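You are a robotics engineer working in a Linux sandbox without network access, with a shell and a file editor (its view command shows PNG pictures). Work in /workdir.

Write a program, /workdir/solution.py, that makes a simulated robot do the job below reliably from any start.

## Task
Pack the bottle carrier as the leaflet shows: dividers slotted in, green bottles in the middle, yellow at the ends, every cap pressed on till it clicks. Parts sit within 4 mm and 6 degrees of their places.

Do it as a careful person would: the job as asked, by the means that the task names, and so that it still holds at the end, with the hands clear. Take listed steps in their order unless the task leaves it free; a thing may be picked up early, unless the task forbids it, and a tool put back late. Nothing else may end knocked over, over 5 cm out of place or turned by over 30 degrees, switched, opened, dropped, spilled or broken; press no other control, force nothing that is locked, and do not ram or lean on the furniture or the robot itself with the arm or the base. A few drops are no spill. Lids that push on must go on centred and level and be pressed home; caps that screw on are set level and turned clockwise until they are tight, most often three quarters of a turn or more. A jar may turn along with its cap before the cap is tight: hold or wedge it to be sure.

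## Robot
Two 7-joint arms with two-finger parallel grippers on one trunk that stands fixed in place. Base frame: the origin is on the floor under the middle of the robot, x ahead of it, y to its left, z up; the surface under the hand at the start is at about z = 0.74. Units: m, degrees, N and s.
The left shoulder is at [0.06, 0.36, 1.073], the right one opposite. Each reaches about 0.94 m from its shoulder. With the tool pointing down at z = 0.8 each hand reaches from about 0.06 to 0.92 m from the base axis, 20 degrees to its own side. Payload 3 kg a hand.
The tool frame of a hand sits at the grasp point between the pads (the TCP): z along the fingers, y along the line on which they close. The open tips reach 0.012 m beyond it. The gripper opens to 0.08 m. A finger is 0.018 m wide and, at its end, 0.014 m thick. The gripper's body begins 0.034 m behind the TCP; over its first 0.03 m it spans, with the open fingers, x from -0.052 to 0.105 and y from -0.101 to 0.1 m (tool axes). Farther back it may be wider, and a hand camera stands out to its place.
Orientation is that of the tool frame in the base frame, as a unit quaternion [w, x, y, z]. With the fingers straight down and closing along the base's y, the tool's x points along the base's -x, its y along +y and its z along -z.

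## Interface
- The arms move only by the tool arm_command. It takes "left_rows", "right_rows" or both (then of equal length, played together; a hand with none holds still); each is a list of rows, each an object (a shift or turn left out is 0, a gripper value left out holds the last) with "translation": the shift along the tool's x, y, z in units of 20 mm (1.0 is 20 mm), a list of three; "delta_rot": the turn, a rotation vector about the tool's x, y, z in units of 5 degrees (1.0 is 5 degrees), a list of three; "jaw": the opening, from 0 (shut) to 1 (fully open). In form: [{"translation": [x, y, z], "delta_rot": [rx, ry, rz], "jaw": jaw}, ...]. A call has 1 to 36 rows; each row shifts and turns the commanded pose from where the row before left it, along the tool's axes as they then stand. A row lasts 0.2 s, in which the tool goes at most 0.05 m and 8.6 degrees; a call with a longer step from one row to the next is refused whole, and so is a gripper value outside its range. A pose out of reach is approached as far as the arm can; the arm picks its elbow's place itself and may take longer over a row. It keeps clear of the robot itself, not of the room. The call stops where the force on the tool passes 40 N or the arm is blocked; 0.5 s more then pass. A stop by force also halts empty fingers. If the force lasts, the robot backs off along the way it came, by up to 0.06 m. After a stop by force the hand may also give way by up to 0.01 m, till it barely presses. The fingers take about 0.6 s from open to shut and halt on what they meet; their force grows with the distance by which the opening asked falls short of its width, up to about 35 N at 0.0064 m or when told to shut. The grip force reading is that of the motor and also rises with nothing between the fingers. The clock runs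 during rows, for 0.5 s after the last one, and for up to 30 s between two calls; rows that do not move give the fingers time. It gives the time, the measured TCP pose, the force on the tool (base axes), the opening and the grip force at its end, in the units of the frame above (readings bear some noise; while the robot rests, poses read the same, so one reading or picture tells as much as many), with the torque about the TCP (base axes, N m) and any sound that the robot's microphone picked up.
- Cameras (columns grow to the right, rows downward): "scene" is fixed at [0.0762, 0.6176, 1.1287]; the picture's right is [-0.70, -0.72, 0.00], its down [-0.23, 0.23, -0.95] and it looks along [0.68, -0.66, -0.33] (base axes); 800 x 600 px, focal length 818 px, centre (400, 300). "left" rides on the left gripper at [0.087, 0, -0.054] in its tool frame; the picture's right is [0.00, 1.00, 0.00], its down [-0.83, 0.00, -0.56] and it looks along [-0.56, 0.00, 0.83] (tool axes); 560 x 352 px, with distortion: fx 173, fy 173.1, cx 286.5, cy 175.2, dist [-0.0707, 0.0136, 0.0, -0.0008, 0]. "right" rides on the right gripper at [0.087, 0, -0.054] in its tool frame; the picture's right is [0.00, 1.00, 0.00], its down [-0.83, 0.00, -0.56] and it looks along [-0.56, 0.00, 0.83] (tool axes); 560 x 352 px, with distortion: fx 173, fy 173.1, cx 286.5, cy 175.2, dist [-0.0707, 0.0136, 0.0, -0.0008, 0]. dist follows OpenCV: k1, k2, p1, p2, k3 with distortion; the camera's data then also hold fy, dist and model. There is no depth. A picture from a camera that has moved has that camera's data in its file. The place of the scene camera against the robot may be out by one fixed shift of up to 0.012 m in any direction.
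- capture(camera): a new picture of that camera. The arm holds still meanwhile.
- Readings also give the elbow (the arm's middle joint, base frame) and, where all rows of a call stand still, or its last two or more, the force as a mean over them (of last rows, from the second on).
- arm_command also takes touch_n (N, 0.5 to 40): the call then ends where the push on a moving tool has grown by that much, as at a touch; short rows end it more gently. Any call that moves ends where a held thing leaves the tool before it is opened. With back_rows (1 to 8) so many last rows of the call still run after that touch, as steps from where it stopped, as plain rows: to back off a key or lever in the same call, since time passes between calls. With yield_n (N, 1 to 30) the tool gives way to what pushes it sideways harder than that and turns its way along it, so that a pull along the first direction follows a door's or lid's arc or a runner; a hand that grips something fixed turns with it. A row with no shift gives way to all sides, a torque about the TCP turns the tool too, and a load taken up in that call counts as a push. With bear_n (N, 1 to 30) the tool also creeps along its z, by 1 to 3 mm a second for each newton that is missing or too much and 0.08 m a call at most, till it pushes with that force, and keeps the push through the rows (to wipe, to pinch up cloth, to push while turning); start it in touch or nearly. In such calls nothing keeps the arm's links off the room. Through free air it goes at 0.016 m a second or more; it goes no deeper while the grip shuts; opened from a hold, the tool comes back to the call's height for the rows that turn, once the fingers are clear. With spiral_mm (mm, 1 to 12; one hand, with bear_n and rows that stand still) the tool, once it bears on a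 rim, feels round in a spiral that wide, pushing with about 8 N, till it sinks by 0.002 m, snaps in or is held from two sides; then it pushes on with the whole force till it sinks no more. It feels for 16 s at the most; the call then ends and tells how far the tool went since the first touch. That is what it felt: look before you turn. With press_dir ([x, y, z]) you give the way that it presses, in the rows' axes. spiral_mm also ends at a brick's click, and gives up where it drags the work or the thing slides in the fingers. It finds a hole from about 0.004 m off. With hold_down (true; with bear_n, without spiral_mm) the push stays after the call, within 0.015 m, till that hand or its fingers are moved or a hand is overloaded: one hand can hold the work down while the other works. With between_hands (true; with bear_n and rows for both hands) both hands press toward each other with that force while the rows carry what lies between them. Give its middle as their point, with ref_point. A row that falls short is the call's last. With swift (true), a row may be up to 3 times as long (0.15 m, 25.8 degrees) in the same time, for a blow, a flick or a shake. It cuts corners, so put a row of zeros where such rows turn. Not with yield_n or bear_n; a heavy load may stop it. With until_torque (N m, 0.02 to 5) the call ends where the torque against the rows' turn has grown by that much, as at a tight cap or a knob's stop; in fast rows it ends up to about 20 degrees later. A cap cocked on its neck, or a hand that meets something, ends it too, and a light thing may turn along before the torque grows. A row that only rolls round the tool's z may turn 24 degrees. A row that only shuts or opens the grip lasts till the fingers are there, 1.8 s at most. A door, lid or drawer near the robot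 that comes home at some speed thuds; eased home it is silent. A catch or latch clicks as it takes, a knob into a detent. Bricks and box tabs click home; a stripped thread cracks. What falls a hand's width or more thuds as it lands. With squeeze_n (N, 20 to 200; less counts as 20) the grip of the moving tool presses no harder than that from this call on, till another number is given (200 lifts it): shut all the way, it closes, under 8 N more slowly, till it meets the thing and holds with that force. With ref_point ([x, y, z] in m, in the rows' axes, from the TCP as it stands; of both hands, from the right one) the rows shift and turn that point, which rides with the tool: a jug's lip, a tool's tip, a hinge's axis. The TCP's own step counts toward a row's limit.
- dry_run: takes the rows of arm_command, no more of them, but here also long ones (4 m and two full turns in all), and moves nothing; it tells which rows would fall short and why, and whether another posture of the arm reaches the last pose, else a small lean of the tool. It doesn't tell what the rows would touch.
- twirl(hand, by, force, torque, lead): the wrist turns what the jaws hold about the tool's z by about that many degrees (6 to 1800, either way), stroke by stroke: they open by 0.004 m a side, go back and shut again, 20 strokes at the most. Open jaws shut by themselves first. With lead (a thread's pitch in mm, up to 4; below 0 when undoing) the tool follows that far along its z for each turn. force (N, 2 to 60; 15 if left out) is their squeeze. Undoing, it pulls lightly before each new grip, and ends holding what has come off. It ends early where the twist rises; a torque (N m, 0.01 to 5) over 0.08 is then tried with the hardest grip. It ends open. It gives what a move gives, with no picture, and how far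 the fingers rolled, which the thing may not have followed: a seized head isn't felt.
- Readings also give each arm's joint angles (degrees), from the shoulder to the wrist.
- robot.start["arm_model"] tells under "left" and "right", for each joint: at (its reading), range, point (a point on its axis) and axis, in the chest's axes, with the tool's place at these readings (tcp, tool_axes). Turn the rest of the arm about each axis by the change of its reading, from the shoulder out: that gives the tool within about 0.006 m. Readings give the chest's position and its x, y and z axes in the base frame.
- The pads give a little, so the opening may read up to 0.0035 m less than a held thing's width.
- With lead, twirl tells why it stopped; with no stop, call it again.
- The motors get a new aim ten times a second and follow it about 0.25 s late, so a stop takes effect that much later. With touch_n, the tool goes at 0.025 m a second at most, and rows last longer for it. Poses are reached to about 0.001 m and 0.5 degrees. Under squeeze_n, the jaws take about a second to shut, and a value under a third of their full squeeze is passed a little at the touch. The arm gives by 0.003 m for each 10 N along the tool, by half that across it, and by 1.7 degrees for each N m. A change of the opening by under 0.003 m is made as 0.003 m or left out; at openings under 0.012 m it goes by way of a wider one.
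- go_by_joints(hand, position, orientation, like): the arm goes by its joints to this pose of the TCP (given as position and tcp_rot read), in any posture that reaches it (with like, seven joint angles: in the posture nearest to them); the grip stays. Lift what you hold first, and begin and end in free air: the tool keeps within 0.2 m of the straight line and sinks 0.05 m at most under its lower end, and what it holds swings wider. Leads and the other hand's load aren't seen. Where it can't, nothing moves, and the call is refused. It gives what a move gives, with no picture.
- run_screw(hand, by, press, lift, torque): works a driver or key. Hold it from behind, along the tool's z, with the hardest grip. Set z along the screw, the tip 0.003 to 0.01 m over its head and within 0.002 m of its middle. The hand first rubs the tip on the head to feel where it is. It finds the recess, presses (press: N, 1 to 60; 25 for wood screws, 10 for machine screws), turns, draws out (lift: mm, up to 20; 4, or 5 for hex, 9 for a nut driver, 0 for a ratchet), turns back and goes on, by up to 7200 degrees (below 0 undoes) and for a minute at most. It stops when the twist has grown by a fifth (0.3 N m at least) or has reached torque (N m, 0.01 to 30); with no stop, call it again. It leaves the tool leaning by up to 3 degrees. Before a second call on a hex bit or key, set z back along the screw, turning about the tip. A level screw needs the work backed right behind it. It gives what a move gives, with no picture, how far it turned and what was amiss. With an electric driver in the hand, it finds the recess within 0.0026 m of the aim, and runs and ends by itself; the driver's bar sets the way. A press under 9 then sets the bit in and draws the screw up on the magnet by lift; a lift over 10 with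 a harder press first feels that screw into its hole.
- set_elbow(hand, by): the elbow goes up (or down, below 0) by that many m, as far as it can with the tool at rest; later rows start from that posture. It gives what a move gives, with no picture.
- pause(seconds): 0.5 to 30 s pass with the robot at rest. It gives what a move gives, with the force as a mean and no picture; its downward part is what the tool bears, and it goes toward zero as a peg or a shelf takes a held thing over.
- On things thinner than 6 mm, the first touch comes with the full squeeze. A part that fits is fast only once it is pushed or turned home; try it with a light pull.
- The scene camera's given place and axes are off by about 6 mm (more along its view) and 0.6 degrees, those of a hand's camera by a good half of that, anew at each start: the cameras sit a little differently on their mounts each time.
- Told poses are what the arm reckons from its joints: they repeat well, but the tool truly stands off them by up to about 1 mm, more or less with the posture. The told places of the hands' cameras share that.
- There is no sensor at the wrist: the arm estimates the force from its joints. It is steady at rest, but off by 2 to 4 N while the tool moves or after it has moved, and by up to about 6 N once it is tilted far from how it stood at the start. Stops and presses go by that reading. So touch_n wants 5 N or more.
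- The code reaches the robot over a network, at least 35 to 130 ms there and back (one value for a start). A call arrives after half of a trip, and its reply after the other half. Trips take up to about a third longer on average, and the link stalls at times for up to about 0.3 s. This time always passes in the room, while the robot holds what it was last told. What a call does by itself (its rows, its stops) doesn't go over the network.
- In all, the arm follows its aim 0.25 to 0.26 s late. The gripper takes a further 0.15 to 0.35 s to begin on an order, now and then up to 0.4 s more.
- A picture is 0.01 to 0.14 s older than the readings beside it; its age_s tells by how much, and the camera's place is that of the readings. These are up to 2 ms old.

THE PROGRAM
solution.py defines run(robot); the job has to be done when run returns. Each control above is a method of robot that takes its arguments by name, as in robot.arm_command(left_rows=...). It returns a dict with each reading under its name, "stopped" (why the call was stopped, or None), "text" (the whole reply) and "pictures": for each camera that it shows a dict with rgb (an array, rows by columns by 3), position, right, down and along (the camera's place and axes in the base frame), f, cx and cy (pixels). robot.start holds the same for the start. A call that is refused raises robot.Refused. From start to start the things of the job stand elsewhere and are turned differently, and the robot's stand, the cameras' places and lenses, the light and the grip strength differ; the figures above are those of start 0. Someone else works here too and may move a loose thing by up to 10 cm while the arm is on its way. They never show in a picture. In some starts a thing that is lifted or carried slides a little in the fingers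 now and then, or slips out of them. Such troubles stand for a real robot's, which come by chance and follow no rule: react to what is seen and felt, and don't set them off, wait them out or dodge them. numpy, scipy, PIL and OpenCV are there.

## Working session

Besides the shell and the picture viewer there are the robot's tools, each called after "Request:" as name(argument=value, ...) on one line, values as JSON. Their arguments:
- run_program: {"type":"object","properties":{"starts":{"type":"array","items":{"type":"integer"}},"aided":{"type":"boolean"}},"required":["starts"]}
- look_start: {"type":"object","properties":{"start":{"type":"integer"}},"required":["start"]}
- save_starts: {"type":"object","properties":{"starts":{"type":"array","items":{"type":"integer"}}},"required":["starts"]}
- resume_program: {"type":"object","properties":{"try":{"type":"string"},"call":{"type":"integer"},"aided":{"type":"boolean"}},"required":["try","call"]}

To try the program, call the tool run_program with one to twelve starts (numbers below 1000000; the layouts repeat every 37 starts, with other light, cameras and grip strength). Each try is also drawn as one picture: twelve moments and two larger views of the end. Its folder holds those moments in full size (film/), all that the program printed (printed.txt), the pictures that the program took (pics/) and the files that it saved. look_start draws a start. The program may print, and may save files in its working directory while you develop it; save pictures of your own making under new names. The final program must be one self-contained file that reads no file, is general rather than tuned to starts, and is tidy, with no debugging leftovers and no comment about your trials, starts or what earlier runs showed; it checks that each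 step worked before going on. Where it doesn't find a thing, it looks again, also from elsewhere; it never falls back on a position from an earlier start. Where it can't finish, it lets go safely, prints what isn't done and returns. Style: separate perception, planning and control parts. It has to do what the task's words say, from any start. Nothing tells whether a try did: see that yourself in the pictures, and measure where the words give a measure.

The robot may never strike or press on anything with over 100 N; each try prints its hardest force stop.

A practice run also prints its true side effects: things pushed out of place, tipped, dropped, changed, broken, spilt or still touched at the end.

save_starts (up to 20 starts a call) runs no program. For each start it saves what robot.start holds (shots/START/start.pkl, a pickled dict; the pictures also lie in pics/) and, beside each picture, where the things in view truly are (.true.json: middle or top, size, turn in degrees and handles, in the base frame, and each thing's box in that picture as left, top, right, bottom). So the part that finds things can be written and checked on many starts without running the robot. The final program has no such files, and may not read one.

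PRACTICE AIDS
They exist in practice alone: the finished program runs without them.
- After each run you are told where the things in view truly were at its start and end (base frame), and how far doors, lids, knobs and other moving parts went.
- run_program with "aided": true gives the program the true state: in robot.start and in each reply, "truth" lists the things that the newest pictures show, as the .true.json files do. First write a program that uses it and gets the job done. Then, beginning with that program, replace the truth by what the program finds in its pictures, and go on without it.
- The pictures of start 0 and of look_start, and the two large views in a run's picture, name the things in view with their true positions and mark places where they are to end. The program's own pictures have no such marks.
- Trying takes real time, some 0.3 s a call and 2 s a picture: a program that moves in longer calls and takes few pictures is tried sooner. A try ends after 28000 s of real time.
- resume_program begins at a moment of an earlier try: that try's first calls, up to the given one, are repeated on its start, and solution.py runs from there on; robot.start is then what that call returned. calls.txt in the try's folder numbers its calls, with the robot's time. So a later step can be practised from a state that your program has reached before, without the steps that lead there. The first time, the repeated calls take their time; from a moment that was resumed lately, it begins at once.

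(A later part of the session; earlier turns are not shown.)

View /workdir/tmp/a.png

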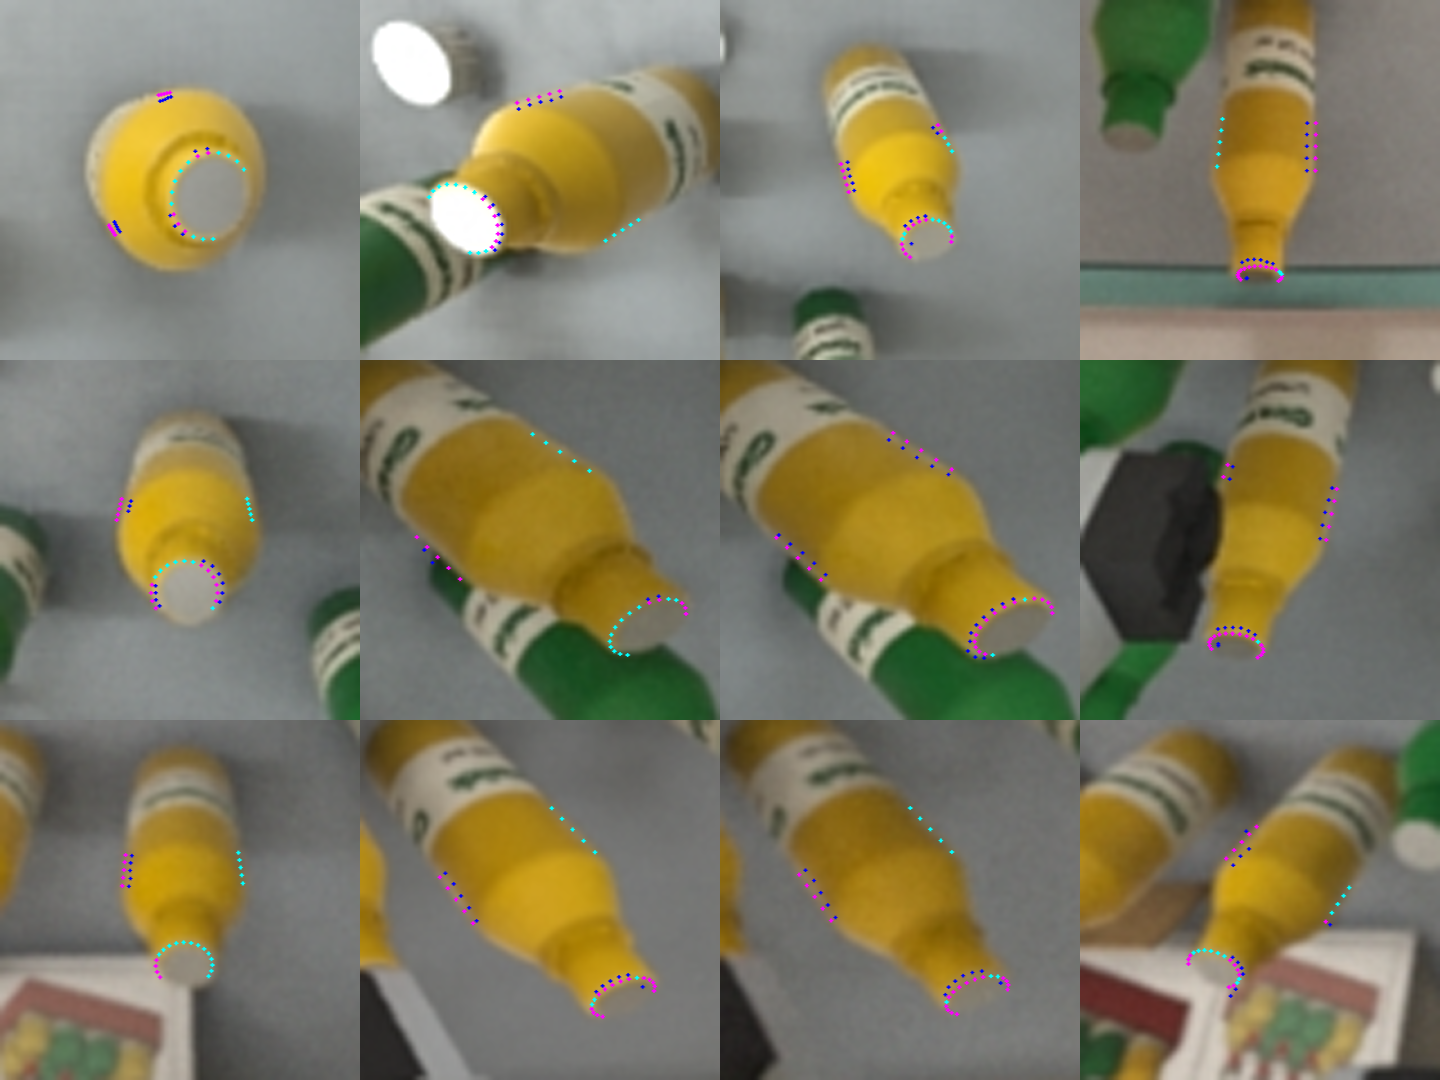

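```bash
cd /workdir && ls -la && wc -l src/*.py && cat src/10_basics.py src/20_views.py
```

```text
total 156
drwxr-xr-x  8 agent agent  4096 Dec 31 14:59 .
drwxr-xr-x 22 root  root   4096 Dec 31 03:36 ..
-rw-r--r--  1 agent agent  2210 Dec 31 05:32 base0.py
-rw-r--r--  1 agent agent  2467 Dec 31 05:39 base1.py
-rwxr-xr-x  1 agent agent    55 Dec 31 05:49 build.sh
-rw-r--r--  1 agent agent  1022 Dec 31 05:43 c2.py
-rw-r--r--  1 agent agent  1028 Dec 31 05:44 c3.py
-rw-r--r--  1 agent agent   979 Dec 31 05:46 c4.py
-rw-r--r--  1 agent agent  6214 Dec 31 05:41 calib_dev.py
-rw-r--r--  1 agent agent  2208 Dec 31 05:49 dev_tail.py
-rw-r--r--  1 agent agent  2526 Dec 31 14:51 dv.py
-rw-r--r--  1 agent agent  2254 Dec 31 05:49 e1.py
-rw-r--r--  1 agent agent  3541 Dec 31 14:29 e2.py
-rw-r--r--  1 agent agent  4283 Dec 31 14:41 e3.py
-rw-r--r--  1 agent agent   684 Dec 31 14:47 e4.py
drwxr-xr-x  2 agent agent  4096 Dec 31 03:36 pics
drwxr-xr-x 26 agent agent  4096 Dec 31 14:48 runs
drwxr-xr-x 22 agent agent  4096 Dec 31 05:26 shots
-rw-r--r--  1 agent agent 25835 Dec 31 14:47 solution.py
drwxr-xr-x  2 agent agent  4096 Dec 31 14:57 src
drwxr-xr-x  3 agent agent  4096 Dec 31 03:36 start0
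-rw-r--r--  1 agent agent   983 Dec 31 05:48 t1.py
-rw-r--r--  1 agent agent  1347 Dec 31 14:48 t2.py
-rw-r--r--  1 agent agent  1674 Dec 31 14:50 t3.py
-rw-r--r--  1 agent agent   720 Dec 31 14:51 t4.py
-rw-r--r--  1 agent agent   956 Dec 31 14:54 t5.py
-rw-r--r--  1 agent agent  1048 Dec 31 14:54 t6.py
-rw-r--r--  1 agent agent  1830 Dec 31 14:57 t7.py
-rw-r--r--  1 agent agent   580 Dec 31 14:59 t8.py
drwxr-xr-x  2 agent agent  4096 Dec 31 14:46 tmp
-rw-r--r--  1 agent agent  1862 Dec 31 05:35 tools.py
  172 src/10_basics.py
  181 src/20_views.py
  162 src/21_outlines.py
   98 src/22_search.py
  169 src/24_scene.py
  310 src/30_planning.py
  102 src/40_control.py
 1194 total
"""Pack the bottle carrier: dividers, green bottles, yellow bottles, caps.

The file has five parts: sizes, perception, planning, control, and the job that ties them together.
Lengths are in metres and angles in degrees; places are in the base frame unless said otherwise.
"""
from collections import namedtuple
from dataclasses import dataclass, field
from functools import cached_property, lru_cache, partial
from itertools import product

import cv2
import numpy as np
from scipy.optimize import linear_sum_assignment
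from scipy.spatial.transform import Rotation

# ======================================================================================
# Sizes and small geometry helpers
# ======================================================================================

TABLE = 0.74

CARRIER_HALF = np.array([0.0546, 0.1066])      # outer half width (x) and half length (y)
CARRIER_HEIGHT = 0.0614
CARRIER_WALL = 0.004
CARRIER_FLOOR = 0.004
CELL_PITCH = 0.052

DIVIDER_HEIGHT = 0.056
DIVIDER_THICKNESS = 0.003
RACK_HALF = np.array([0.068, 0.045])
RACK_FLOOR = 0.005
RACK_HEIGHT = 0.020
RACK_SLOTS = (-0.051, -0.017, 0.017, 0.051)    # nearest first; the last holds the long divider

BOTTLE_RADIUS = 0.0228
BOTTLE_HEIGHT = 0.139
SHOULDER, COLLAR, NECK = 0.096, 0.116, 0.120   # heights at which these parts begin
COLLAR_RADIUS, NECK_RADIUS, FOIL_RADIUS = 0.013, 0.0105, 0.00925
LABEL_BAND = (0.026, 0.061)
CAP_RADIUS = 0.0145
CAP_HEIGHT = 0.022
CAP_OVERLAP = 0.017                            # how far a seated cap reaches down over the neck

BOTTLES, DIVIDERS = ("green", "yellow"), ("long", "short")
BOXES = {"carrier": (*CARRIER_HALF, CARRIER_HEIGHT), "rack": (*RACK_HALF, RACK_HEIGHT),
         "long": (DIVIDER_THICKNESS / 2, 0.102, DIVIDER_HEIGHT),
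         "short": (DIVIDER_THICKNESS / 2, 0.050, DIVIDER_HEIGHT)}
PROFILES = {"cap": ((0.0, CAP_HEIGHT), (CAP_RADIUS, CAP_RADIUS)),
            **dict.fromkeys(BOTTLES, ((0.0, SHOULDER, COLLAR, NECK, NECK + 1e-4, BOTTLE_HEIGHT),
                                      (BOTTLE_RADIUS,) * 2 + (COLLAR_RADIUS,) * 2 + (NECK_RADIUS,) * 2))}

FULL_OPENING = 0.08
UP = np.array([0.0, 0.0, 1.0])
POINTING_DOWN = np.diag([-1.0, 1.0, -1.0])


def turn(x=0.0, y=0.0, z=0.0):
    """Rotation matrix of a rotation vector given in degrees."""
    return cv2.Rodrigues(np.radians([x, y, z]))[0]


def turn_between(start, end):
    """Rotation vector in degrees, in the axes of start, that leads to end."""
    return np.degrees(Rotation.from_matrix(start.T @ end).as_rotvec())


def wrap(angle, around=0.0, period=360.0):
    return (angle - around + period / 2) % period - period / 2 + around


def unit(vectors):
    return vectors / np.maximum(np.linalg.norm(vectors, axis=-1, keepdims=True), 1e-12)


def ramp(values, zero, one):
    return np.clip((values - zero) / (one - zero), 0.0, 1.0)


@dataclass
class Pose:
    """A rigid frame: where its origin is and how its axes lie."""
    at: np.ndarray
    axes: np.ndarray = field(default_factory=lambda: np.eye(3))

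    @staticmethod
    def flat(x, y, yaw=0.0, z=TABLE):
        return Pose(np.array([x, y, z], float), turn(z=yaw))

    @staticmethod
    def hand(at, yaw, lean=0.0):
        """A tool pointing down; a positive lean raises its camera side."""
        return Pose(np.array(at, float), turn(z=yaw) @ POINTING_DOWN @ turn(y=lean))

    def __mul__(self, other):
        return Pose(self.at + self.axes @ other.at, self.axes @ other.axes)

    def inverse(self):
        return Pose(-self.axes.T @ self.at, self.axes.T)

    def world(self, points):
        return np.asarray(points) @ self.axes.T + self.at

    def local(self, points):
        return (np.asarray(points) - self.at) @ self.axes

    def shifted(self, x=0.0, y=0.0, z=0.0):
        """The same frame, moved along the base axes."""
        return Pose(self.at + [x, y, z], self.axes)

    def at_height(self, z):
        return self.shifted(z=z - self.at[2])

    def nudged(self, change):
        """The frame moved by (x, y, z in mm, turns about x, y, z in degrees) in its own axes."""
        return self * Pose(np.asarray(change[:3]) * 1e-3, turn(*change[3:]))

    @property
    def xy(self):
        return self.at[:2]

    @property
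    def yaw(self):
        """Heading of the y axis against the base's y."""
        return np.degrees(np.arctan2(-self.axes[0, 1], self.axes[1, 1]))

    @property
    def tilt(self):
        return np.degrees(np.arccos(np.clip(self.axes[2, 2], -1, 1)))


def distance(first, second):
    return float(np.linalg.norm(first.xy - second.xy))


@dataclass(eq=False)
class Thing:
    """A thing on the table. Its frame lies in the middle of its underside; a divider runs along y."""
    kind: str
    pose: Pose

    @property
    def height(self):
        return BOXES[self.kind][2] if self.kind in BOXES else PROFILES[self.kind][0][-1]

    @property
    def middle(self):
        return self.pose.world(UP * self.height / 2)

    @property
    def radius(self):
        """Of the smallest ball round the middle that holds the thing."""
        width = np.hypot(*BOXES[self.kind][:2]) if self.kind in BOXES else PROFILES[self.kind][1][0]
        return np.hypot(width, self.height / 2)

    def gap(self, points):
        """Distance of points from the thing; below zero inside it."""
        x, y, z = np.moveaxis(self.pose.local(points), -1, 0)
        beyond = [np.maximum(-z, z - self.height)]
        if self.kind in BOXES:
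            beyond += [np.abs(x) - BOXES[self.kind][0], np.abs(y) - BOXES[self.kind][1]]
        else:
            beyond += [np.hypot(x, y) - np.interp(z, *PROFILES[self.kind])]
        return np.linalg.norm(np.maximum(beyond, 0), axis=0) + np.minimum(np.max(beyond, axis=0), 0)

    def moved_to(self, pose):
        return Thing(self.kind, pose)


class Setback(Exception):
    """A step did not work; the job looks again and decides anew."""


# ======================================================================================
# Perception
# ======================================================================================

MOUNT = Pose(np.array([0.08665, 0.0, -0.0533]), turn(y=-34.19) @ turn(z=90.0))
MOUNT_SPREAD = (3.0, 3.0, 3.0, 0.3, 0.3, 0.3)
PAD_HALF_WIDTH, PAD_FRONT, PAD_BACK = 0.0084, 0.0101, -0.0052
PAD_THICKNESS_SIDE, PAD_THICKNESS_BACK = 0.0094, 0.0081

# Mixes of balanced red, green and blue in which a thing is brighter than what surrounds it.
CHANNELS = {"red": (1.0, -1.3, 0.3), "yellow": (0.0, 1.0, -1.0), "green": (-1.0, 1.0, 0.0),
            "brown": (0.0, 1.3, -1.5), "white": (0.0, 0.0, 1.0), "tinted": (0.0, 0.0, -1.0),
            "dark": (-0.33, -0.33, -0.33)}

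Curve = namedtuple("Curve", "view channel points pixels normals usable")
Fit = namedtuple("Fit", "values support count")


class Camera:
    """What is learnt about a camera: its true seat on its mount, and its colour cast."""

    def __init__(self, picture, on_hand=True):
        self.on_hand = on_hand
        self.told_mount = self.mount = MOUNT if on_hand else Pose(np.zeros(3))
        table = np.median(self.table_part(picture["rgb"]), axis=0)
        self.cast = (table / table.mean()).astype(np.float32)

    def table_part(self, image):
        """Pixels of the part of a picture that mostly shows the table top."""
        return (image[:210:3, ::3] if self.on_hand else image[330:520:3, 150:650:3]).reshape(-1, 3)


class View:
    """One picture; for a hand camera with the tool's place and opening when it was taken."""

    def __init__(self, camera, picture, position=None, opening=0.0):
        self.camera, self.picture, self.opening = camera, picture, opening
        u, _, vt = np.linalg.svd(np.column_stack([picture[k] for k in ("right", "down", "along")]))
        self.tool = Pose(np.array(position if camera.on_hand else picture["position"], float),
                         u @ vt @ camera.told_mount.axes.T)
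        colour = picture["rgb"].astype(np.float32) / camera.cast
        table = camera.table_part(colour)
        grey = table[np.ptp(table, axis=1) < 0.12 * table.max(axis=1)]
        self.colour = colour / np.float32(np.median(grey if len(grey) > 100 else table))
        self._channels = {}

    @property
    def eye(self):
        return self.tool * self.camera.mount

    def project(self, points):
        """Pixels of points of any leading shape; those behind or far beside the lens go off the picture."""
        local = self.eye.local(points)
        depth = np.maximum(local[..., 2], 1e-4)
        x, y = np.clip(local[..., 0] / depth, -3, 3), np.clip(local[..., 1] / depth, -3, 3)
        k1, k2, p1, p2, k3 = self.picture.get("dist", np.zeros(5))
        r2 = x * x + y * y
        gain = 1 + r2 * (k1 + r2 * (k2 + r2 * k3))
        column = self.picture["f"] * (x * gain + 2 * p1 * x * y + p2 * (r2 + 2 * x * x))
        row = self.picture.get("fy", self.picture["f"]) * (y * gain + p1 * (r2 + 2 * y * y) + 2 * p2 * x * y)
        return np.stack([column + self.picture["cx"] - 0.5, row + self.picture["cy"] - 0.5], axis=-1)

    def channel(self, name):
        if name not in self._channels:
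            self._channels[name] = self.colour @ np.float32(CHANNELS[name])
        return self._channels[name]

    @cached_property
    def masks(self):
        """For each colour, how surely each pixel has it (0 to 1)."""
        colour = cv2.GaussianBlur(self.colour, (0, 0), 0.6)
        top = np.maximum(colour.max(axis=2), 0.2)
        warm, gold = (colour[..., 0] - colour[..., 1]) / top, (colour[..., 1] - colour[..., 2]) / top
        return {"red": ramp(warm, 0.22, 0.36) * ramp(gold - 0.2 * warm, 0.13, 0.06),
                "yellow": ramp(gold, 0.34, 0.44) * ramp(warm, -0.05, 0.08),
                "green": ramp(gold, 0.12, 0.24) * ramp(warm, -0.10, -0.22),
                "brown": (ramp(gold, 0.12, 0.19) * ramp(gold, 0.44, 0.36)
                          * ramp(warm, 0.08, 0.15) * ramp(warm, 0.45, 0.36)),
                "plain": ramp(np.hypot(warm, gold), 0.24, 0.14)}

    @cached_property
    def open_area(self):
        """1 where the picture shows the room, 0 on the gripper and at the border."""
        area = np.zeros(self.colour.shape[:2], np.float32)
        area[3:-3, 3:-3] = 1
        if not self.camera.on_hand:
            return area
        inner = self.opening / 2
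        sections = [(0.0105, 0.009, 0.0, 0.0145), (-0.006, 0.009, 0.0, 0.0155),
                    (-0.025, 0.011, 0.009, 0.027), (-0.036, 0.011, 0.009, 0.027)]
        blocks = [[(sx * x, side * (inner + y), z) for z, x, *ys in pair for y in ys for sx in (-1, 1)]
                  for pair in zip(sections, sections[1:]) for side in (-1, 1)]
        for block in blocks:
            pixels = self.project(self.tool.world(block)).round().astype(np.int32)
            cv2.fillConvexPoly(area, cv2.convexHull(pixels), 0)
        area[int(self.project(self.tool.world([0.018, 0.0, -0.034]))[1]):] = 0
        return cv2.erode(area, np.ones((3, 3)))

    @staticmethod
    def read(image, pixels):
        """Image values at pixels of any leading shape; 0 off the picture."""
        flat = pixels.reshape(-1, 2).astype(np.float32)
        rows = np.pad(flat, ((0, -len(flat) % 256), (0, 0))).reshape(-1, 256, 2)
        return cv2.remap(image, rows, None, cv2.INTER_LINEAR).ravel()[:len(flat)].reshape(pixels.shape[:-1])

    def look_up(self, colour, points):
        """How surely the points show this colour, and whether they are in sight at all."""
        pixels = self.project(points)
        return self.read(self.masks[colour], pixels), self.read(self.open_area, pixels)

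    def from_above(self, height, *images):
        """The images redrawn on the search grid, for the plane at this height over the table."""
        pixels = self.project(GRID + (TABLE + height) * UP).astype(np.float32)
        return [cv2.remap(image, pixels, None, cv2.INTER_LINEAR) for image in images]

    def hidden(self, points, things):
        """Which of the points lie behind one of the things."""
        eye = self.eye.at
        rays = points[:, None] + np.arange(0.003, 0.3, 0.006)[:, None] * unit(eye - points)[:, None]
        before_eye = ((eye - rays) * (eye - points)[:, None]).sum(axis=-1) > 0
        blocked = np.zeros(len(points), bool)
        for thing in things:
            near = before_eye & (np.linalg.norm(rays - thing.middle, axis=-1) < thing.radius + 0.002)
            if near.any():
                blocked[np.nonzero(near)[0][thing.gap(rays[near]) < 0.001]] = True
        return blocked

    def curve(self, channel, points, along, outward, usable=True, on_gripper=False):
        """Picture of an edge, across which the channel drops outward; with no channel, any step will do."""
        pixels, ahead, outside = self.project(np.stack([points, points + 2e-4 * along, points + 2e-4 * outward]))
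        normals = unit(ahead - pixels)[:, ::-1] * [1, -1]
        normals *= np.where(((outside - pixels) * normals).sum(axis=1) < 0, -1, 1)[:, None]
        in_sight = np.ones(len(pixels), bool) if on_gripper else self.read(self.open_area, pixels) > 0.99
        return Curve(self, channel, points, pixels, normals, in_sight & usable)


def find_edges(curve, reach, least_step=0.07):
    """Search along the normals for the drop of the channel; gives the pixels and which were found."""
    steps = np.arange(-reach - 1.5, reach + 1.51, 0.5)
    sideways = curve.normals[:, ::-1] * [1, -1]
    line = curve.pixels[:, None] + steps[:, None] * curve.normals[:, None]
    image = curve.view.channel(curve.channel or "white")
    profile = np.mean([View.read(image, line + k * sideways[:, None]) for k in (-0.8, 0, 0.8)], axis=0)
    drop, places = profile[:, :-4] - profile[:, 4:], steps[2:-2]
    if curve.channel is None:
        drop = np.abs(drop)
    inner = drop[:, 1:-1]
    peaks = (inner >= drop[:, :-2]) & (inner >= drop[:, 2:])
    best = np.argmax(inner * peaks * np.exp(-0.5 * (places[1:-1] / reach) ** 2), axis=1)
    rows = np.arange(len(best))
    before, peak, after = drop[rows, best], drop[rows, best + 1], drop[rows, best + 2]
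    fine = np.clip(0.25 * (before - after) / np.minimum(before - 2 * peak + after, -1e-6), -0.5, 0.5)
    found = curve.usable & peaks[rows, best] & (peak > least_step)
    return curve.pixels + (places[best + 1] + fine)[:, None] * curve.normals, found


def fit_outline(model, spread, reaches, others=()):
    """Find the values, about zero within spread, at which the model's curves lie on picture edges."""
    prior = np.asarray(spread, float) ** -2
    values = np.zeros(len(prior))
    for reach in reaches:
        curves = [curve._replace(usable=curve.usable & ~curve.view.hidden(curve.points, others))
                  for curve in model(values)]
        edges, found = map(np.concatenate, zip(*[find_edges(curve, reach) for curve in curves]))
        normals = np.concatenate([curve.normals for curve in curves])

        def misfit(trial):
            pixels = np.concatenate([curve.pixels for curve in model(trial)])
            return ((pixels - edges) * normals).sum(axis=1)[found]

        error = misfit(values)
        slopes = np.column_stack([(misfit(values + step) - error) / 0.02 for step in 0.02 * np.eye(len(values))])
        for scale in (0.6 * reach, 0.3 * reach, 0.2 * reach, 0.15 * reach):
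            weights = 2.0 / (1 + (error / scale) ** 2)
            change = -np.linalg.solve(slopes.T @ (slopes * weights[:, None]) + np.diag(prior),
                                      slopes.T @ (weights * error) + prior * values)
            values, error = values + change, error + slopes @ change
    count = int((np.abs(error) < 0.8).sum())
    return Fit(values, count / max(sum(int(curve.usable.sum()) for curve in curves), 1), count)
```

```bash
cd /workdir && cat src/21_outlines.py src/22_search.py
```

```text
# ---- Outlines of the things --------------------------------------------------------------

def straight_edge(view, channel, frame, start, end, outward, count, **options):
    points = frame.world(np.linspace(start, end, count))
    along = frame.axes @ unit(np.subtract(end, start))
    return view.curve(channel, points, along, frame.axes @ outward, **options)


def pad_outline(view):
    curves = []
    for side in (-1, 1):
        x, near, far, flank, back = (PAD_HALF_WIDTH, *(side * (view.opening / 2 + depth) for depth in
                                                       (0.0025, 0.0065, PAD_THICKNESS_SIDE, PAD_THICKNESS_BACK)))
        edges = [((x, near, PAD_FRONT), (x, far, PAD_FRONT), (0, 0, 1)),
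                 ((-x, near, PAD_BACK), (-x, far, PAD_BACK), (-1, 0, 0)),
                 ((x, flank, PAD_FRONT - 0.002), (x, flank, PAD_BACK + 0.002), (0, side, 0)),
                 ((x - 0.003, back, PAD_BACK), (0.002 - x, back, PAD_BACK), (0, side, 0))]
        curves += [straight_edge(view, "dark", view.tool, *edge, 4, on_gripper=True) for edge in edges]
    return curves


def carrier_outline(view, carrier):
    """The outer edge of the rim, on the sides where it borders on the background."""
    pose = carrier.pose
    eye = pose.local(view.eye.at)
    curves = []
    for axis, side in product((0, 1), (-1, 1)):
        outward, along = side * np.eye(3)[axis], np.eye(3)[1 - axis]
        sight = unit(np.array([CARRIER_HALF[axis] - side * eye[axis], eye[2] - CARRIER_HEIGHT]))
        middle = (outward * (CARRIER_HALF[axis] - 0.001 * (1 - sight[1]))
                  + UP * (CARRIER_HEIGHT - 0.001 * (1 - abs(sight[0]))))
        reach = along * (CARRIER_HALF[1 - axis] - 0.009)
        curves.append(straight_edge(view, "red", pose, middle - reach, middle + reach, outward, 24 - 10 * axis,
                                    usable=sight[0] > -0.01))
    return curves


def box_outline(view, thing, whole=False):
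    """The edges that bound a box against what lies behind it; of the upright ones the upper part, unless whole."""
    *half, height = BOXES[thing.kind]
    eye, curves = thing.pose.local(view.eye.at), []
    facing = {(axis, side): side * eye[axis] > half[axis] for axis, side in product((0, 1), (-1, 1))}
    for (axis, side), faces in facing.items():
        outward, reach = side * np.eye(3)[axis], np.eye(3)[1 - axis] * (half[1 - axis] - 0.004)
        if half[1 - axis] > 0.01:
            top, foot = outward * half[axis] + UP * height, outward * half[axis]
            curves.append(straight_edge(view, "brown", thing.pose, top - reach, top + reach, outward, 14,
                                        usable=not faces))
            if whole:
                curves.append(straight_edge(view, "brown", thing.pose, foot - reach, foot + reach, -UP, 14,
                                            usable=faces))
    for x, y in product((-1, 1), repeat=2):
        top, foot = (np.array([x * half[0], y * half[1], share * height]) for share in (0.94, 0.06 if whole else 0.45))
        curves.append(straight_edge(view, "brown", thing.pose, top, foot, unit(np.array([x, y, 0.0])),
                                    10 if whole else 6, usable=facing[0, x] != facing[1, y]))
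    return curves


def round_edge(view, channel, pose, heights, radii, angles, upright, sign=1, **options):
    """Points on a round thing, at angles counted from the side of the eye, on a flank or on a rim."""
    eye = pose.local(view.eye.at)
    heights, radii, angles = np.broadcast_arrays(heights, radii, np.radians(angles) + np.arctan2(eye[1], eye[0]))
    outward = np.stack([np.cos(angles), np.sin(angles), 0 * angles], axis=-1)
    points = outward * radii[:, None] + UP * heights[:, None]
    along = unit(np.gradient(points, axis=0)) if upright else np.cross(UP, outward)
    return view.curve(channel, pose.world(points), along @ pose.axes.T, sign * outward @ pose.axes.T, **options)


def flanks(view, channel, thing, low, high, count, usable=True, **options):
    """The two sides of a round thing between two heights."""
    heights = np.linspace(low, high, count)
    radii = np.interp(heights, *PROFILES[thing.kind])
    eye = thing.pose.local(view.eye.at)
    cosine = (radii[0] + (radii[-1] - radii[0]) / (high - low) * (eye[2] - low)) / max(np.hypot(*eye[:2]), 1e-6)
    angle = np.degrees(np.arccos(np.clip(cosine, -1, 1)))
    return [round_edge(view, channel, thing.pose, heights, radii, side * angle, True,
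                       usable=usable and abs(cosine) < 0.9, **options) for side in (-1, 1)]


def foil_outline(view, bottle, **options):
    return [round_edge(view, "white", bottle.pose, BOTTLE_HEIGHT, FOIL_RADIUS, np.linspace(-120, 120, 17), False,
                       **options)]


def bottle_outline(view, bottle, **options):
    return [*foil_outline(view, bottle, **options),
            *flanks(view, "tinted", bottle, LABEL_BAND[1] + 0.008, SHOULDER - 0.003, 5, **options)]


def held_bottle_outline(view, bottle):
    arc = np.linspace(-50, 50, 9)
    return [*bottle_outline(view, bottle, on_gripper=True),
            *flanks(view, bottle.kind, bottle, SHOULDER + 0.003, COLLAR - 0.004, 4),
            round_edge(view, bottle.kind, bottle.pose, 0.001, BOTTLE_RADIUS - 0.0003, arc, False),
            round_edge(view, "tinted", bottle.pose, LABEL_BAND[1], BOTTLE_RADIUS, arc, False)]


def cap_outline(view, cap):
    return [round_edge(view, "white", cap.pose, CAP_HEIGHT, CAP_RADIUS - 0.0004, np.arange(0, 360, 20), False)]


def held_cap_outline(view, cap):
    rim = partial(round_edge, view, None, cap.pose, upright=False, on_gripper=True)
    return [rim(0.0, CAP_RADIUS, np.linspace(-55, 55, 13)),
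            rim(CAP_HEIGHT, CAP_RADIUS - 0.0001, np.linspace(-60, 60, 11)),
            rim(CAP_HEIGHT - 0.0005, CAP_RADIUS - 0.0005, np.linspace(105, 255, 13)),
            *flanks(view, "white", cap, 0.008, CAP_HEIGHT - 0.003, 5, on_gripper=True)]


OUTLINES = {"carrier": carrier_outline, "cap": cap_outline, **dict.fromkeys(BOTTLES, bottle_outline),
            **dict.fromkeys(("rack", *DIVIDERS), box_outline)}
HELD_OUTLINES = {"cap": held_cap_outline, **dict.fromkeys(BOTTLES, held_bottle_outline),
                 **dict.fromkeys(DIVIDERS, partial(box_outline, whole=True))}


def refine(things, views, spread, reaches=(6, 3, 2), others=(), outline=None):
    """Fit things that move as one. The spread tells how far the first may be off: x, y, z in mm and three turns."""
    free, lead = np.nonzero(spread)[0], things[0].pose
    riders = [lead.inverse() * thing.pose for thing in things]

    def placed(values):
        pose = lead.nudged(np.bincount(free, values, 6))
        return [thing.moved_to(pose * rider) for thing, rider in zip(things, riders)]

    def model(values):
        return [curve for thing in placed(values) for view in views
                for curve in (outline or OUTLINES[thing.kind])(view, thing)]

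    fit = fit_outline(model, np.asarray(spread)[free], reaches, others)
    return placed(fit.values)[0].pose, fit


def calibrate_hand_camera(camera, views, carrier):
    """Find how the camera truly sits on its hand, from the pads and the carrier's rim in two views."""
    def placed(values):
        camera.mount = MOUNT.nudged(values[:6])
        return carrier.moved_to(carrier.pose.nudged([*values[6:9], 0, 0, values[9]]))

    def model(values):
        moved = placed(values)
        return [curve for view in views for curve in carrier_outline(view, moved) + pad_outline(view)]

    fit = fit_outline(model, (*MOUNT_SPREAD, 30, 30, 1, 10), (14, 10, 6, 3, 2))
    return placed(fit.values).pose.at_height(TABLE), fit


def calibrate_fixed_camera(view, things):
    """Find how the scene camera truly stands, from things whose places the hand cameras have measured."""
    def model(values):
        view.camera.mount = view.camera.told_mount.nudged(values)
        return [curve for thing in things for curve in OUTLINES[thing.kind](view, thing)]

    def attempt(start):
        fit = fit_outline(lambda values: model(start + values), (8, 8, 10, 0.6, 0.6, 0.6), (10, 6, 3, 2))
        return fit._replace(values=start + fit.values)

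    best = max((attempt(np.array([x, y, 0, 0, 0, 0])) for x, y in product((-12, 0, 12), repeat=2)),
               key=lambda fit: fit.count)
    model(best.values)
    return best


# ---- Searching the table top -------------------------------------------------------------

GRID_STEP = 0.003
GRID = np.stack(np.meshgrid(np.arange(0.24, 0.95, GRID_STEP), np.arange(-0.58, 0.58, GRID_STEP), 0.0,
                            indexing="ij"), axis=-1)[:, :, 0].astype(np.float32)


def colour_map(views, colour, height):
    """For each spot at this height over the table: how surely it lies inside a thing of this colour."""
    shown = seen = 0.0
    for view in views:
        own, plain, sight = view.from_above(height, view.masks[colour], view.masks["plain"], view.open_area)
        shown, seen = shown + sight * own, seen + sight * np.maximum(own, plain)
    return (shown / (seen + 0.3)) ** 2


def stencil(inside, yaw=0.0, reach=0.14):
    """Filter kernel that averages over the spots, given in a turned frame, for which inside(x, y) holds."""
    steps = np.arange(-round(reach / GRID_STEP), round(reach / GRID_STEP) + 1) * GRID_STEP
    spots = np.stack(np.meshgrid(steps, steps, indexing="ij"), axis=-1) @ turn(z=yaw)[:2, :2]
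    kernel = inside(spots[..., 0], spots[..., 1]).astype(np.float32)
    return kernel / kernel.sum()


def band(half, inner, outer, x0=0.0):
    """The strip round a rectangle, from inner to outer beyond its edge."""
    def inside(x, y):
        beyond = np.maximum(np.abs(x - x0) - half[0], np.abs(y) - half[1])
        return (beyond > inner) & (beyond <= outer)
    return inside


def ring(inner, outer):
    return stencil(lambda x, y: (np.hypot(x, y) >= inner) & (np.hypot(x, y) < outer), reach=0.033)


def sweep(image, kernel):
    return cv2.filter2D(image, -1, kernel, borderType=cv2.BORDER_CONSTANT)


def best_pose(score_at, yaws):
    scores = np.array([score_at(yaw) for yaw in yaws])
    which, row, column = np.unravel_index(scores.argmax(), scores.shape)
    return Pose.flat(*GRID[row, column, :2], yaws[which]), float(scores.max())


def peaks(scores, least, apart):
    """Spots of the highest scores, best first."""
    scores, found = scores.copy(), []
    while scores.max() > least:
        spot = GRID[np.unravel_index(scores.argmax(), scores.shape)]
        found.append((Pose.flat(*spot[:2]), float(scores.max())))
        scores[np.linalg.norm(GRID - spot, axis=-1) < apart] = 0
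    return found


def search_carrier(views):
    red = colour_map(views, "red", CARRIER_HEIGHT - 0.002) + colour_map(views, "red", 0.01)
    return best_pose(lambda yaw: sweep(red / 2, stencil(band(CARRIER_HALF, -0.012, 0.0), yaw)
                                       - stencil(band(CARRIER_HALF, 0.0, 0.012), yaw)), range(-90, 90, 4))


def search_rack(views, dividers, carrier):
    """Gives the pose of the rack; dividers tells what should stand in each of its slots."""
    body, top = (colour_map(views, "brown", height) * (carrier.gap(GRID + TABLE * UP) > 0)
                 for height in (RACK_HEIGHT - 0.004, DIVIDER_HEIGHT - 0.004))
    boards = [(BOXES[divider.kind], x) for divider, x in zip(dividers, RACK_SLOTS) if divider]

    def score_at(yaw):
        score = sweep(body, stencil(band(RACK_HALF, -0.012, 0.0), yaw) - stencil(band(RACK_HALF, 0.0, 0.012), yaw))
        for box, x in boards:
            score += sweep(top, stencil(band(box, -1, 0.001, x), yaw) - stencil(band(box, 0.008, 0.016, x), yaw)) / 2
        return score
    return best_pose(score_at, range(-60, 61, 4))


def search_bottles(views, colour, floor=0.0):
    base, body, neck = (colour_map(views, colour, floor + height) for height in (0.012, 0.08, 0.128))
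    disc, around = ring(0.0, BOTTLE_RADIUS - 0.004), ring(BOTTLE_RADIUS + 0.003, BOTTLE_RADIUS + 0.009)
    parts = (sweep(base, disc - 0.5 * around), sweep(body, disc - 0.5 * around),
             sweep(neck, ring(0.0, 0.009) - 0.5 * ring(0.014, 0.022)))
    return peaks(np.cbrt(np.prod(np.maximum(parts, 0), axis=0)), 0.1, 2 * BOTTLE_RADIUS - 0.006)


def search_caps(views, height=CAP_HEIGHT):
    """Spots where a plain disc at this height is brighter than what lies round it."""
    headings = [unit(np.array([np.cos(angle), np.sin(angle)])) for angle in np.arange(10) * np.pi / 5]
    inner, outer = ([stencil(lambda x, y: np.hypot(x - radius * dx, y - radius * dy) < 0.0035, reach=0.024)
                     for dx, dy in headings] for radius in (0.009, 0.019))
    total = seen = 0.0
    for view in views:
        light, plain, sight = view.from_above(height, view.channel("white"), view.masks["plain"], view.open_area)
        drops = np.sort([1 - sweep(light, out) / (sweep(light, within) + 0.05) for within, out in zip(inner, outer)], 0)
        weight = sweep(plain * sight, ring(0.0, CAP_RADIUS)) ** 4
        total, seen = total + weight * ramp(drops[1:4].mean(axis=0), 0.08, 0.25), seen + weight
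    return peaks(total / (seen + 0.5), 0.1, 2 * CAP_RADIUS - 0.004)
```

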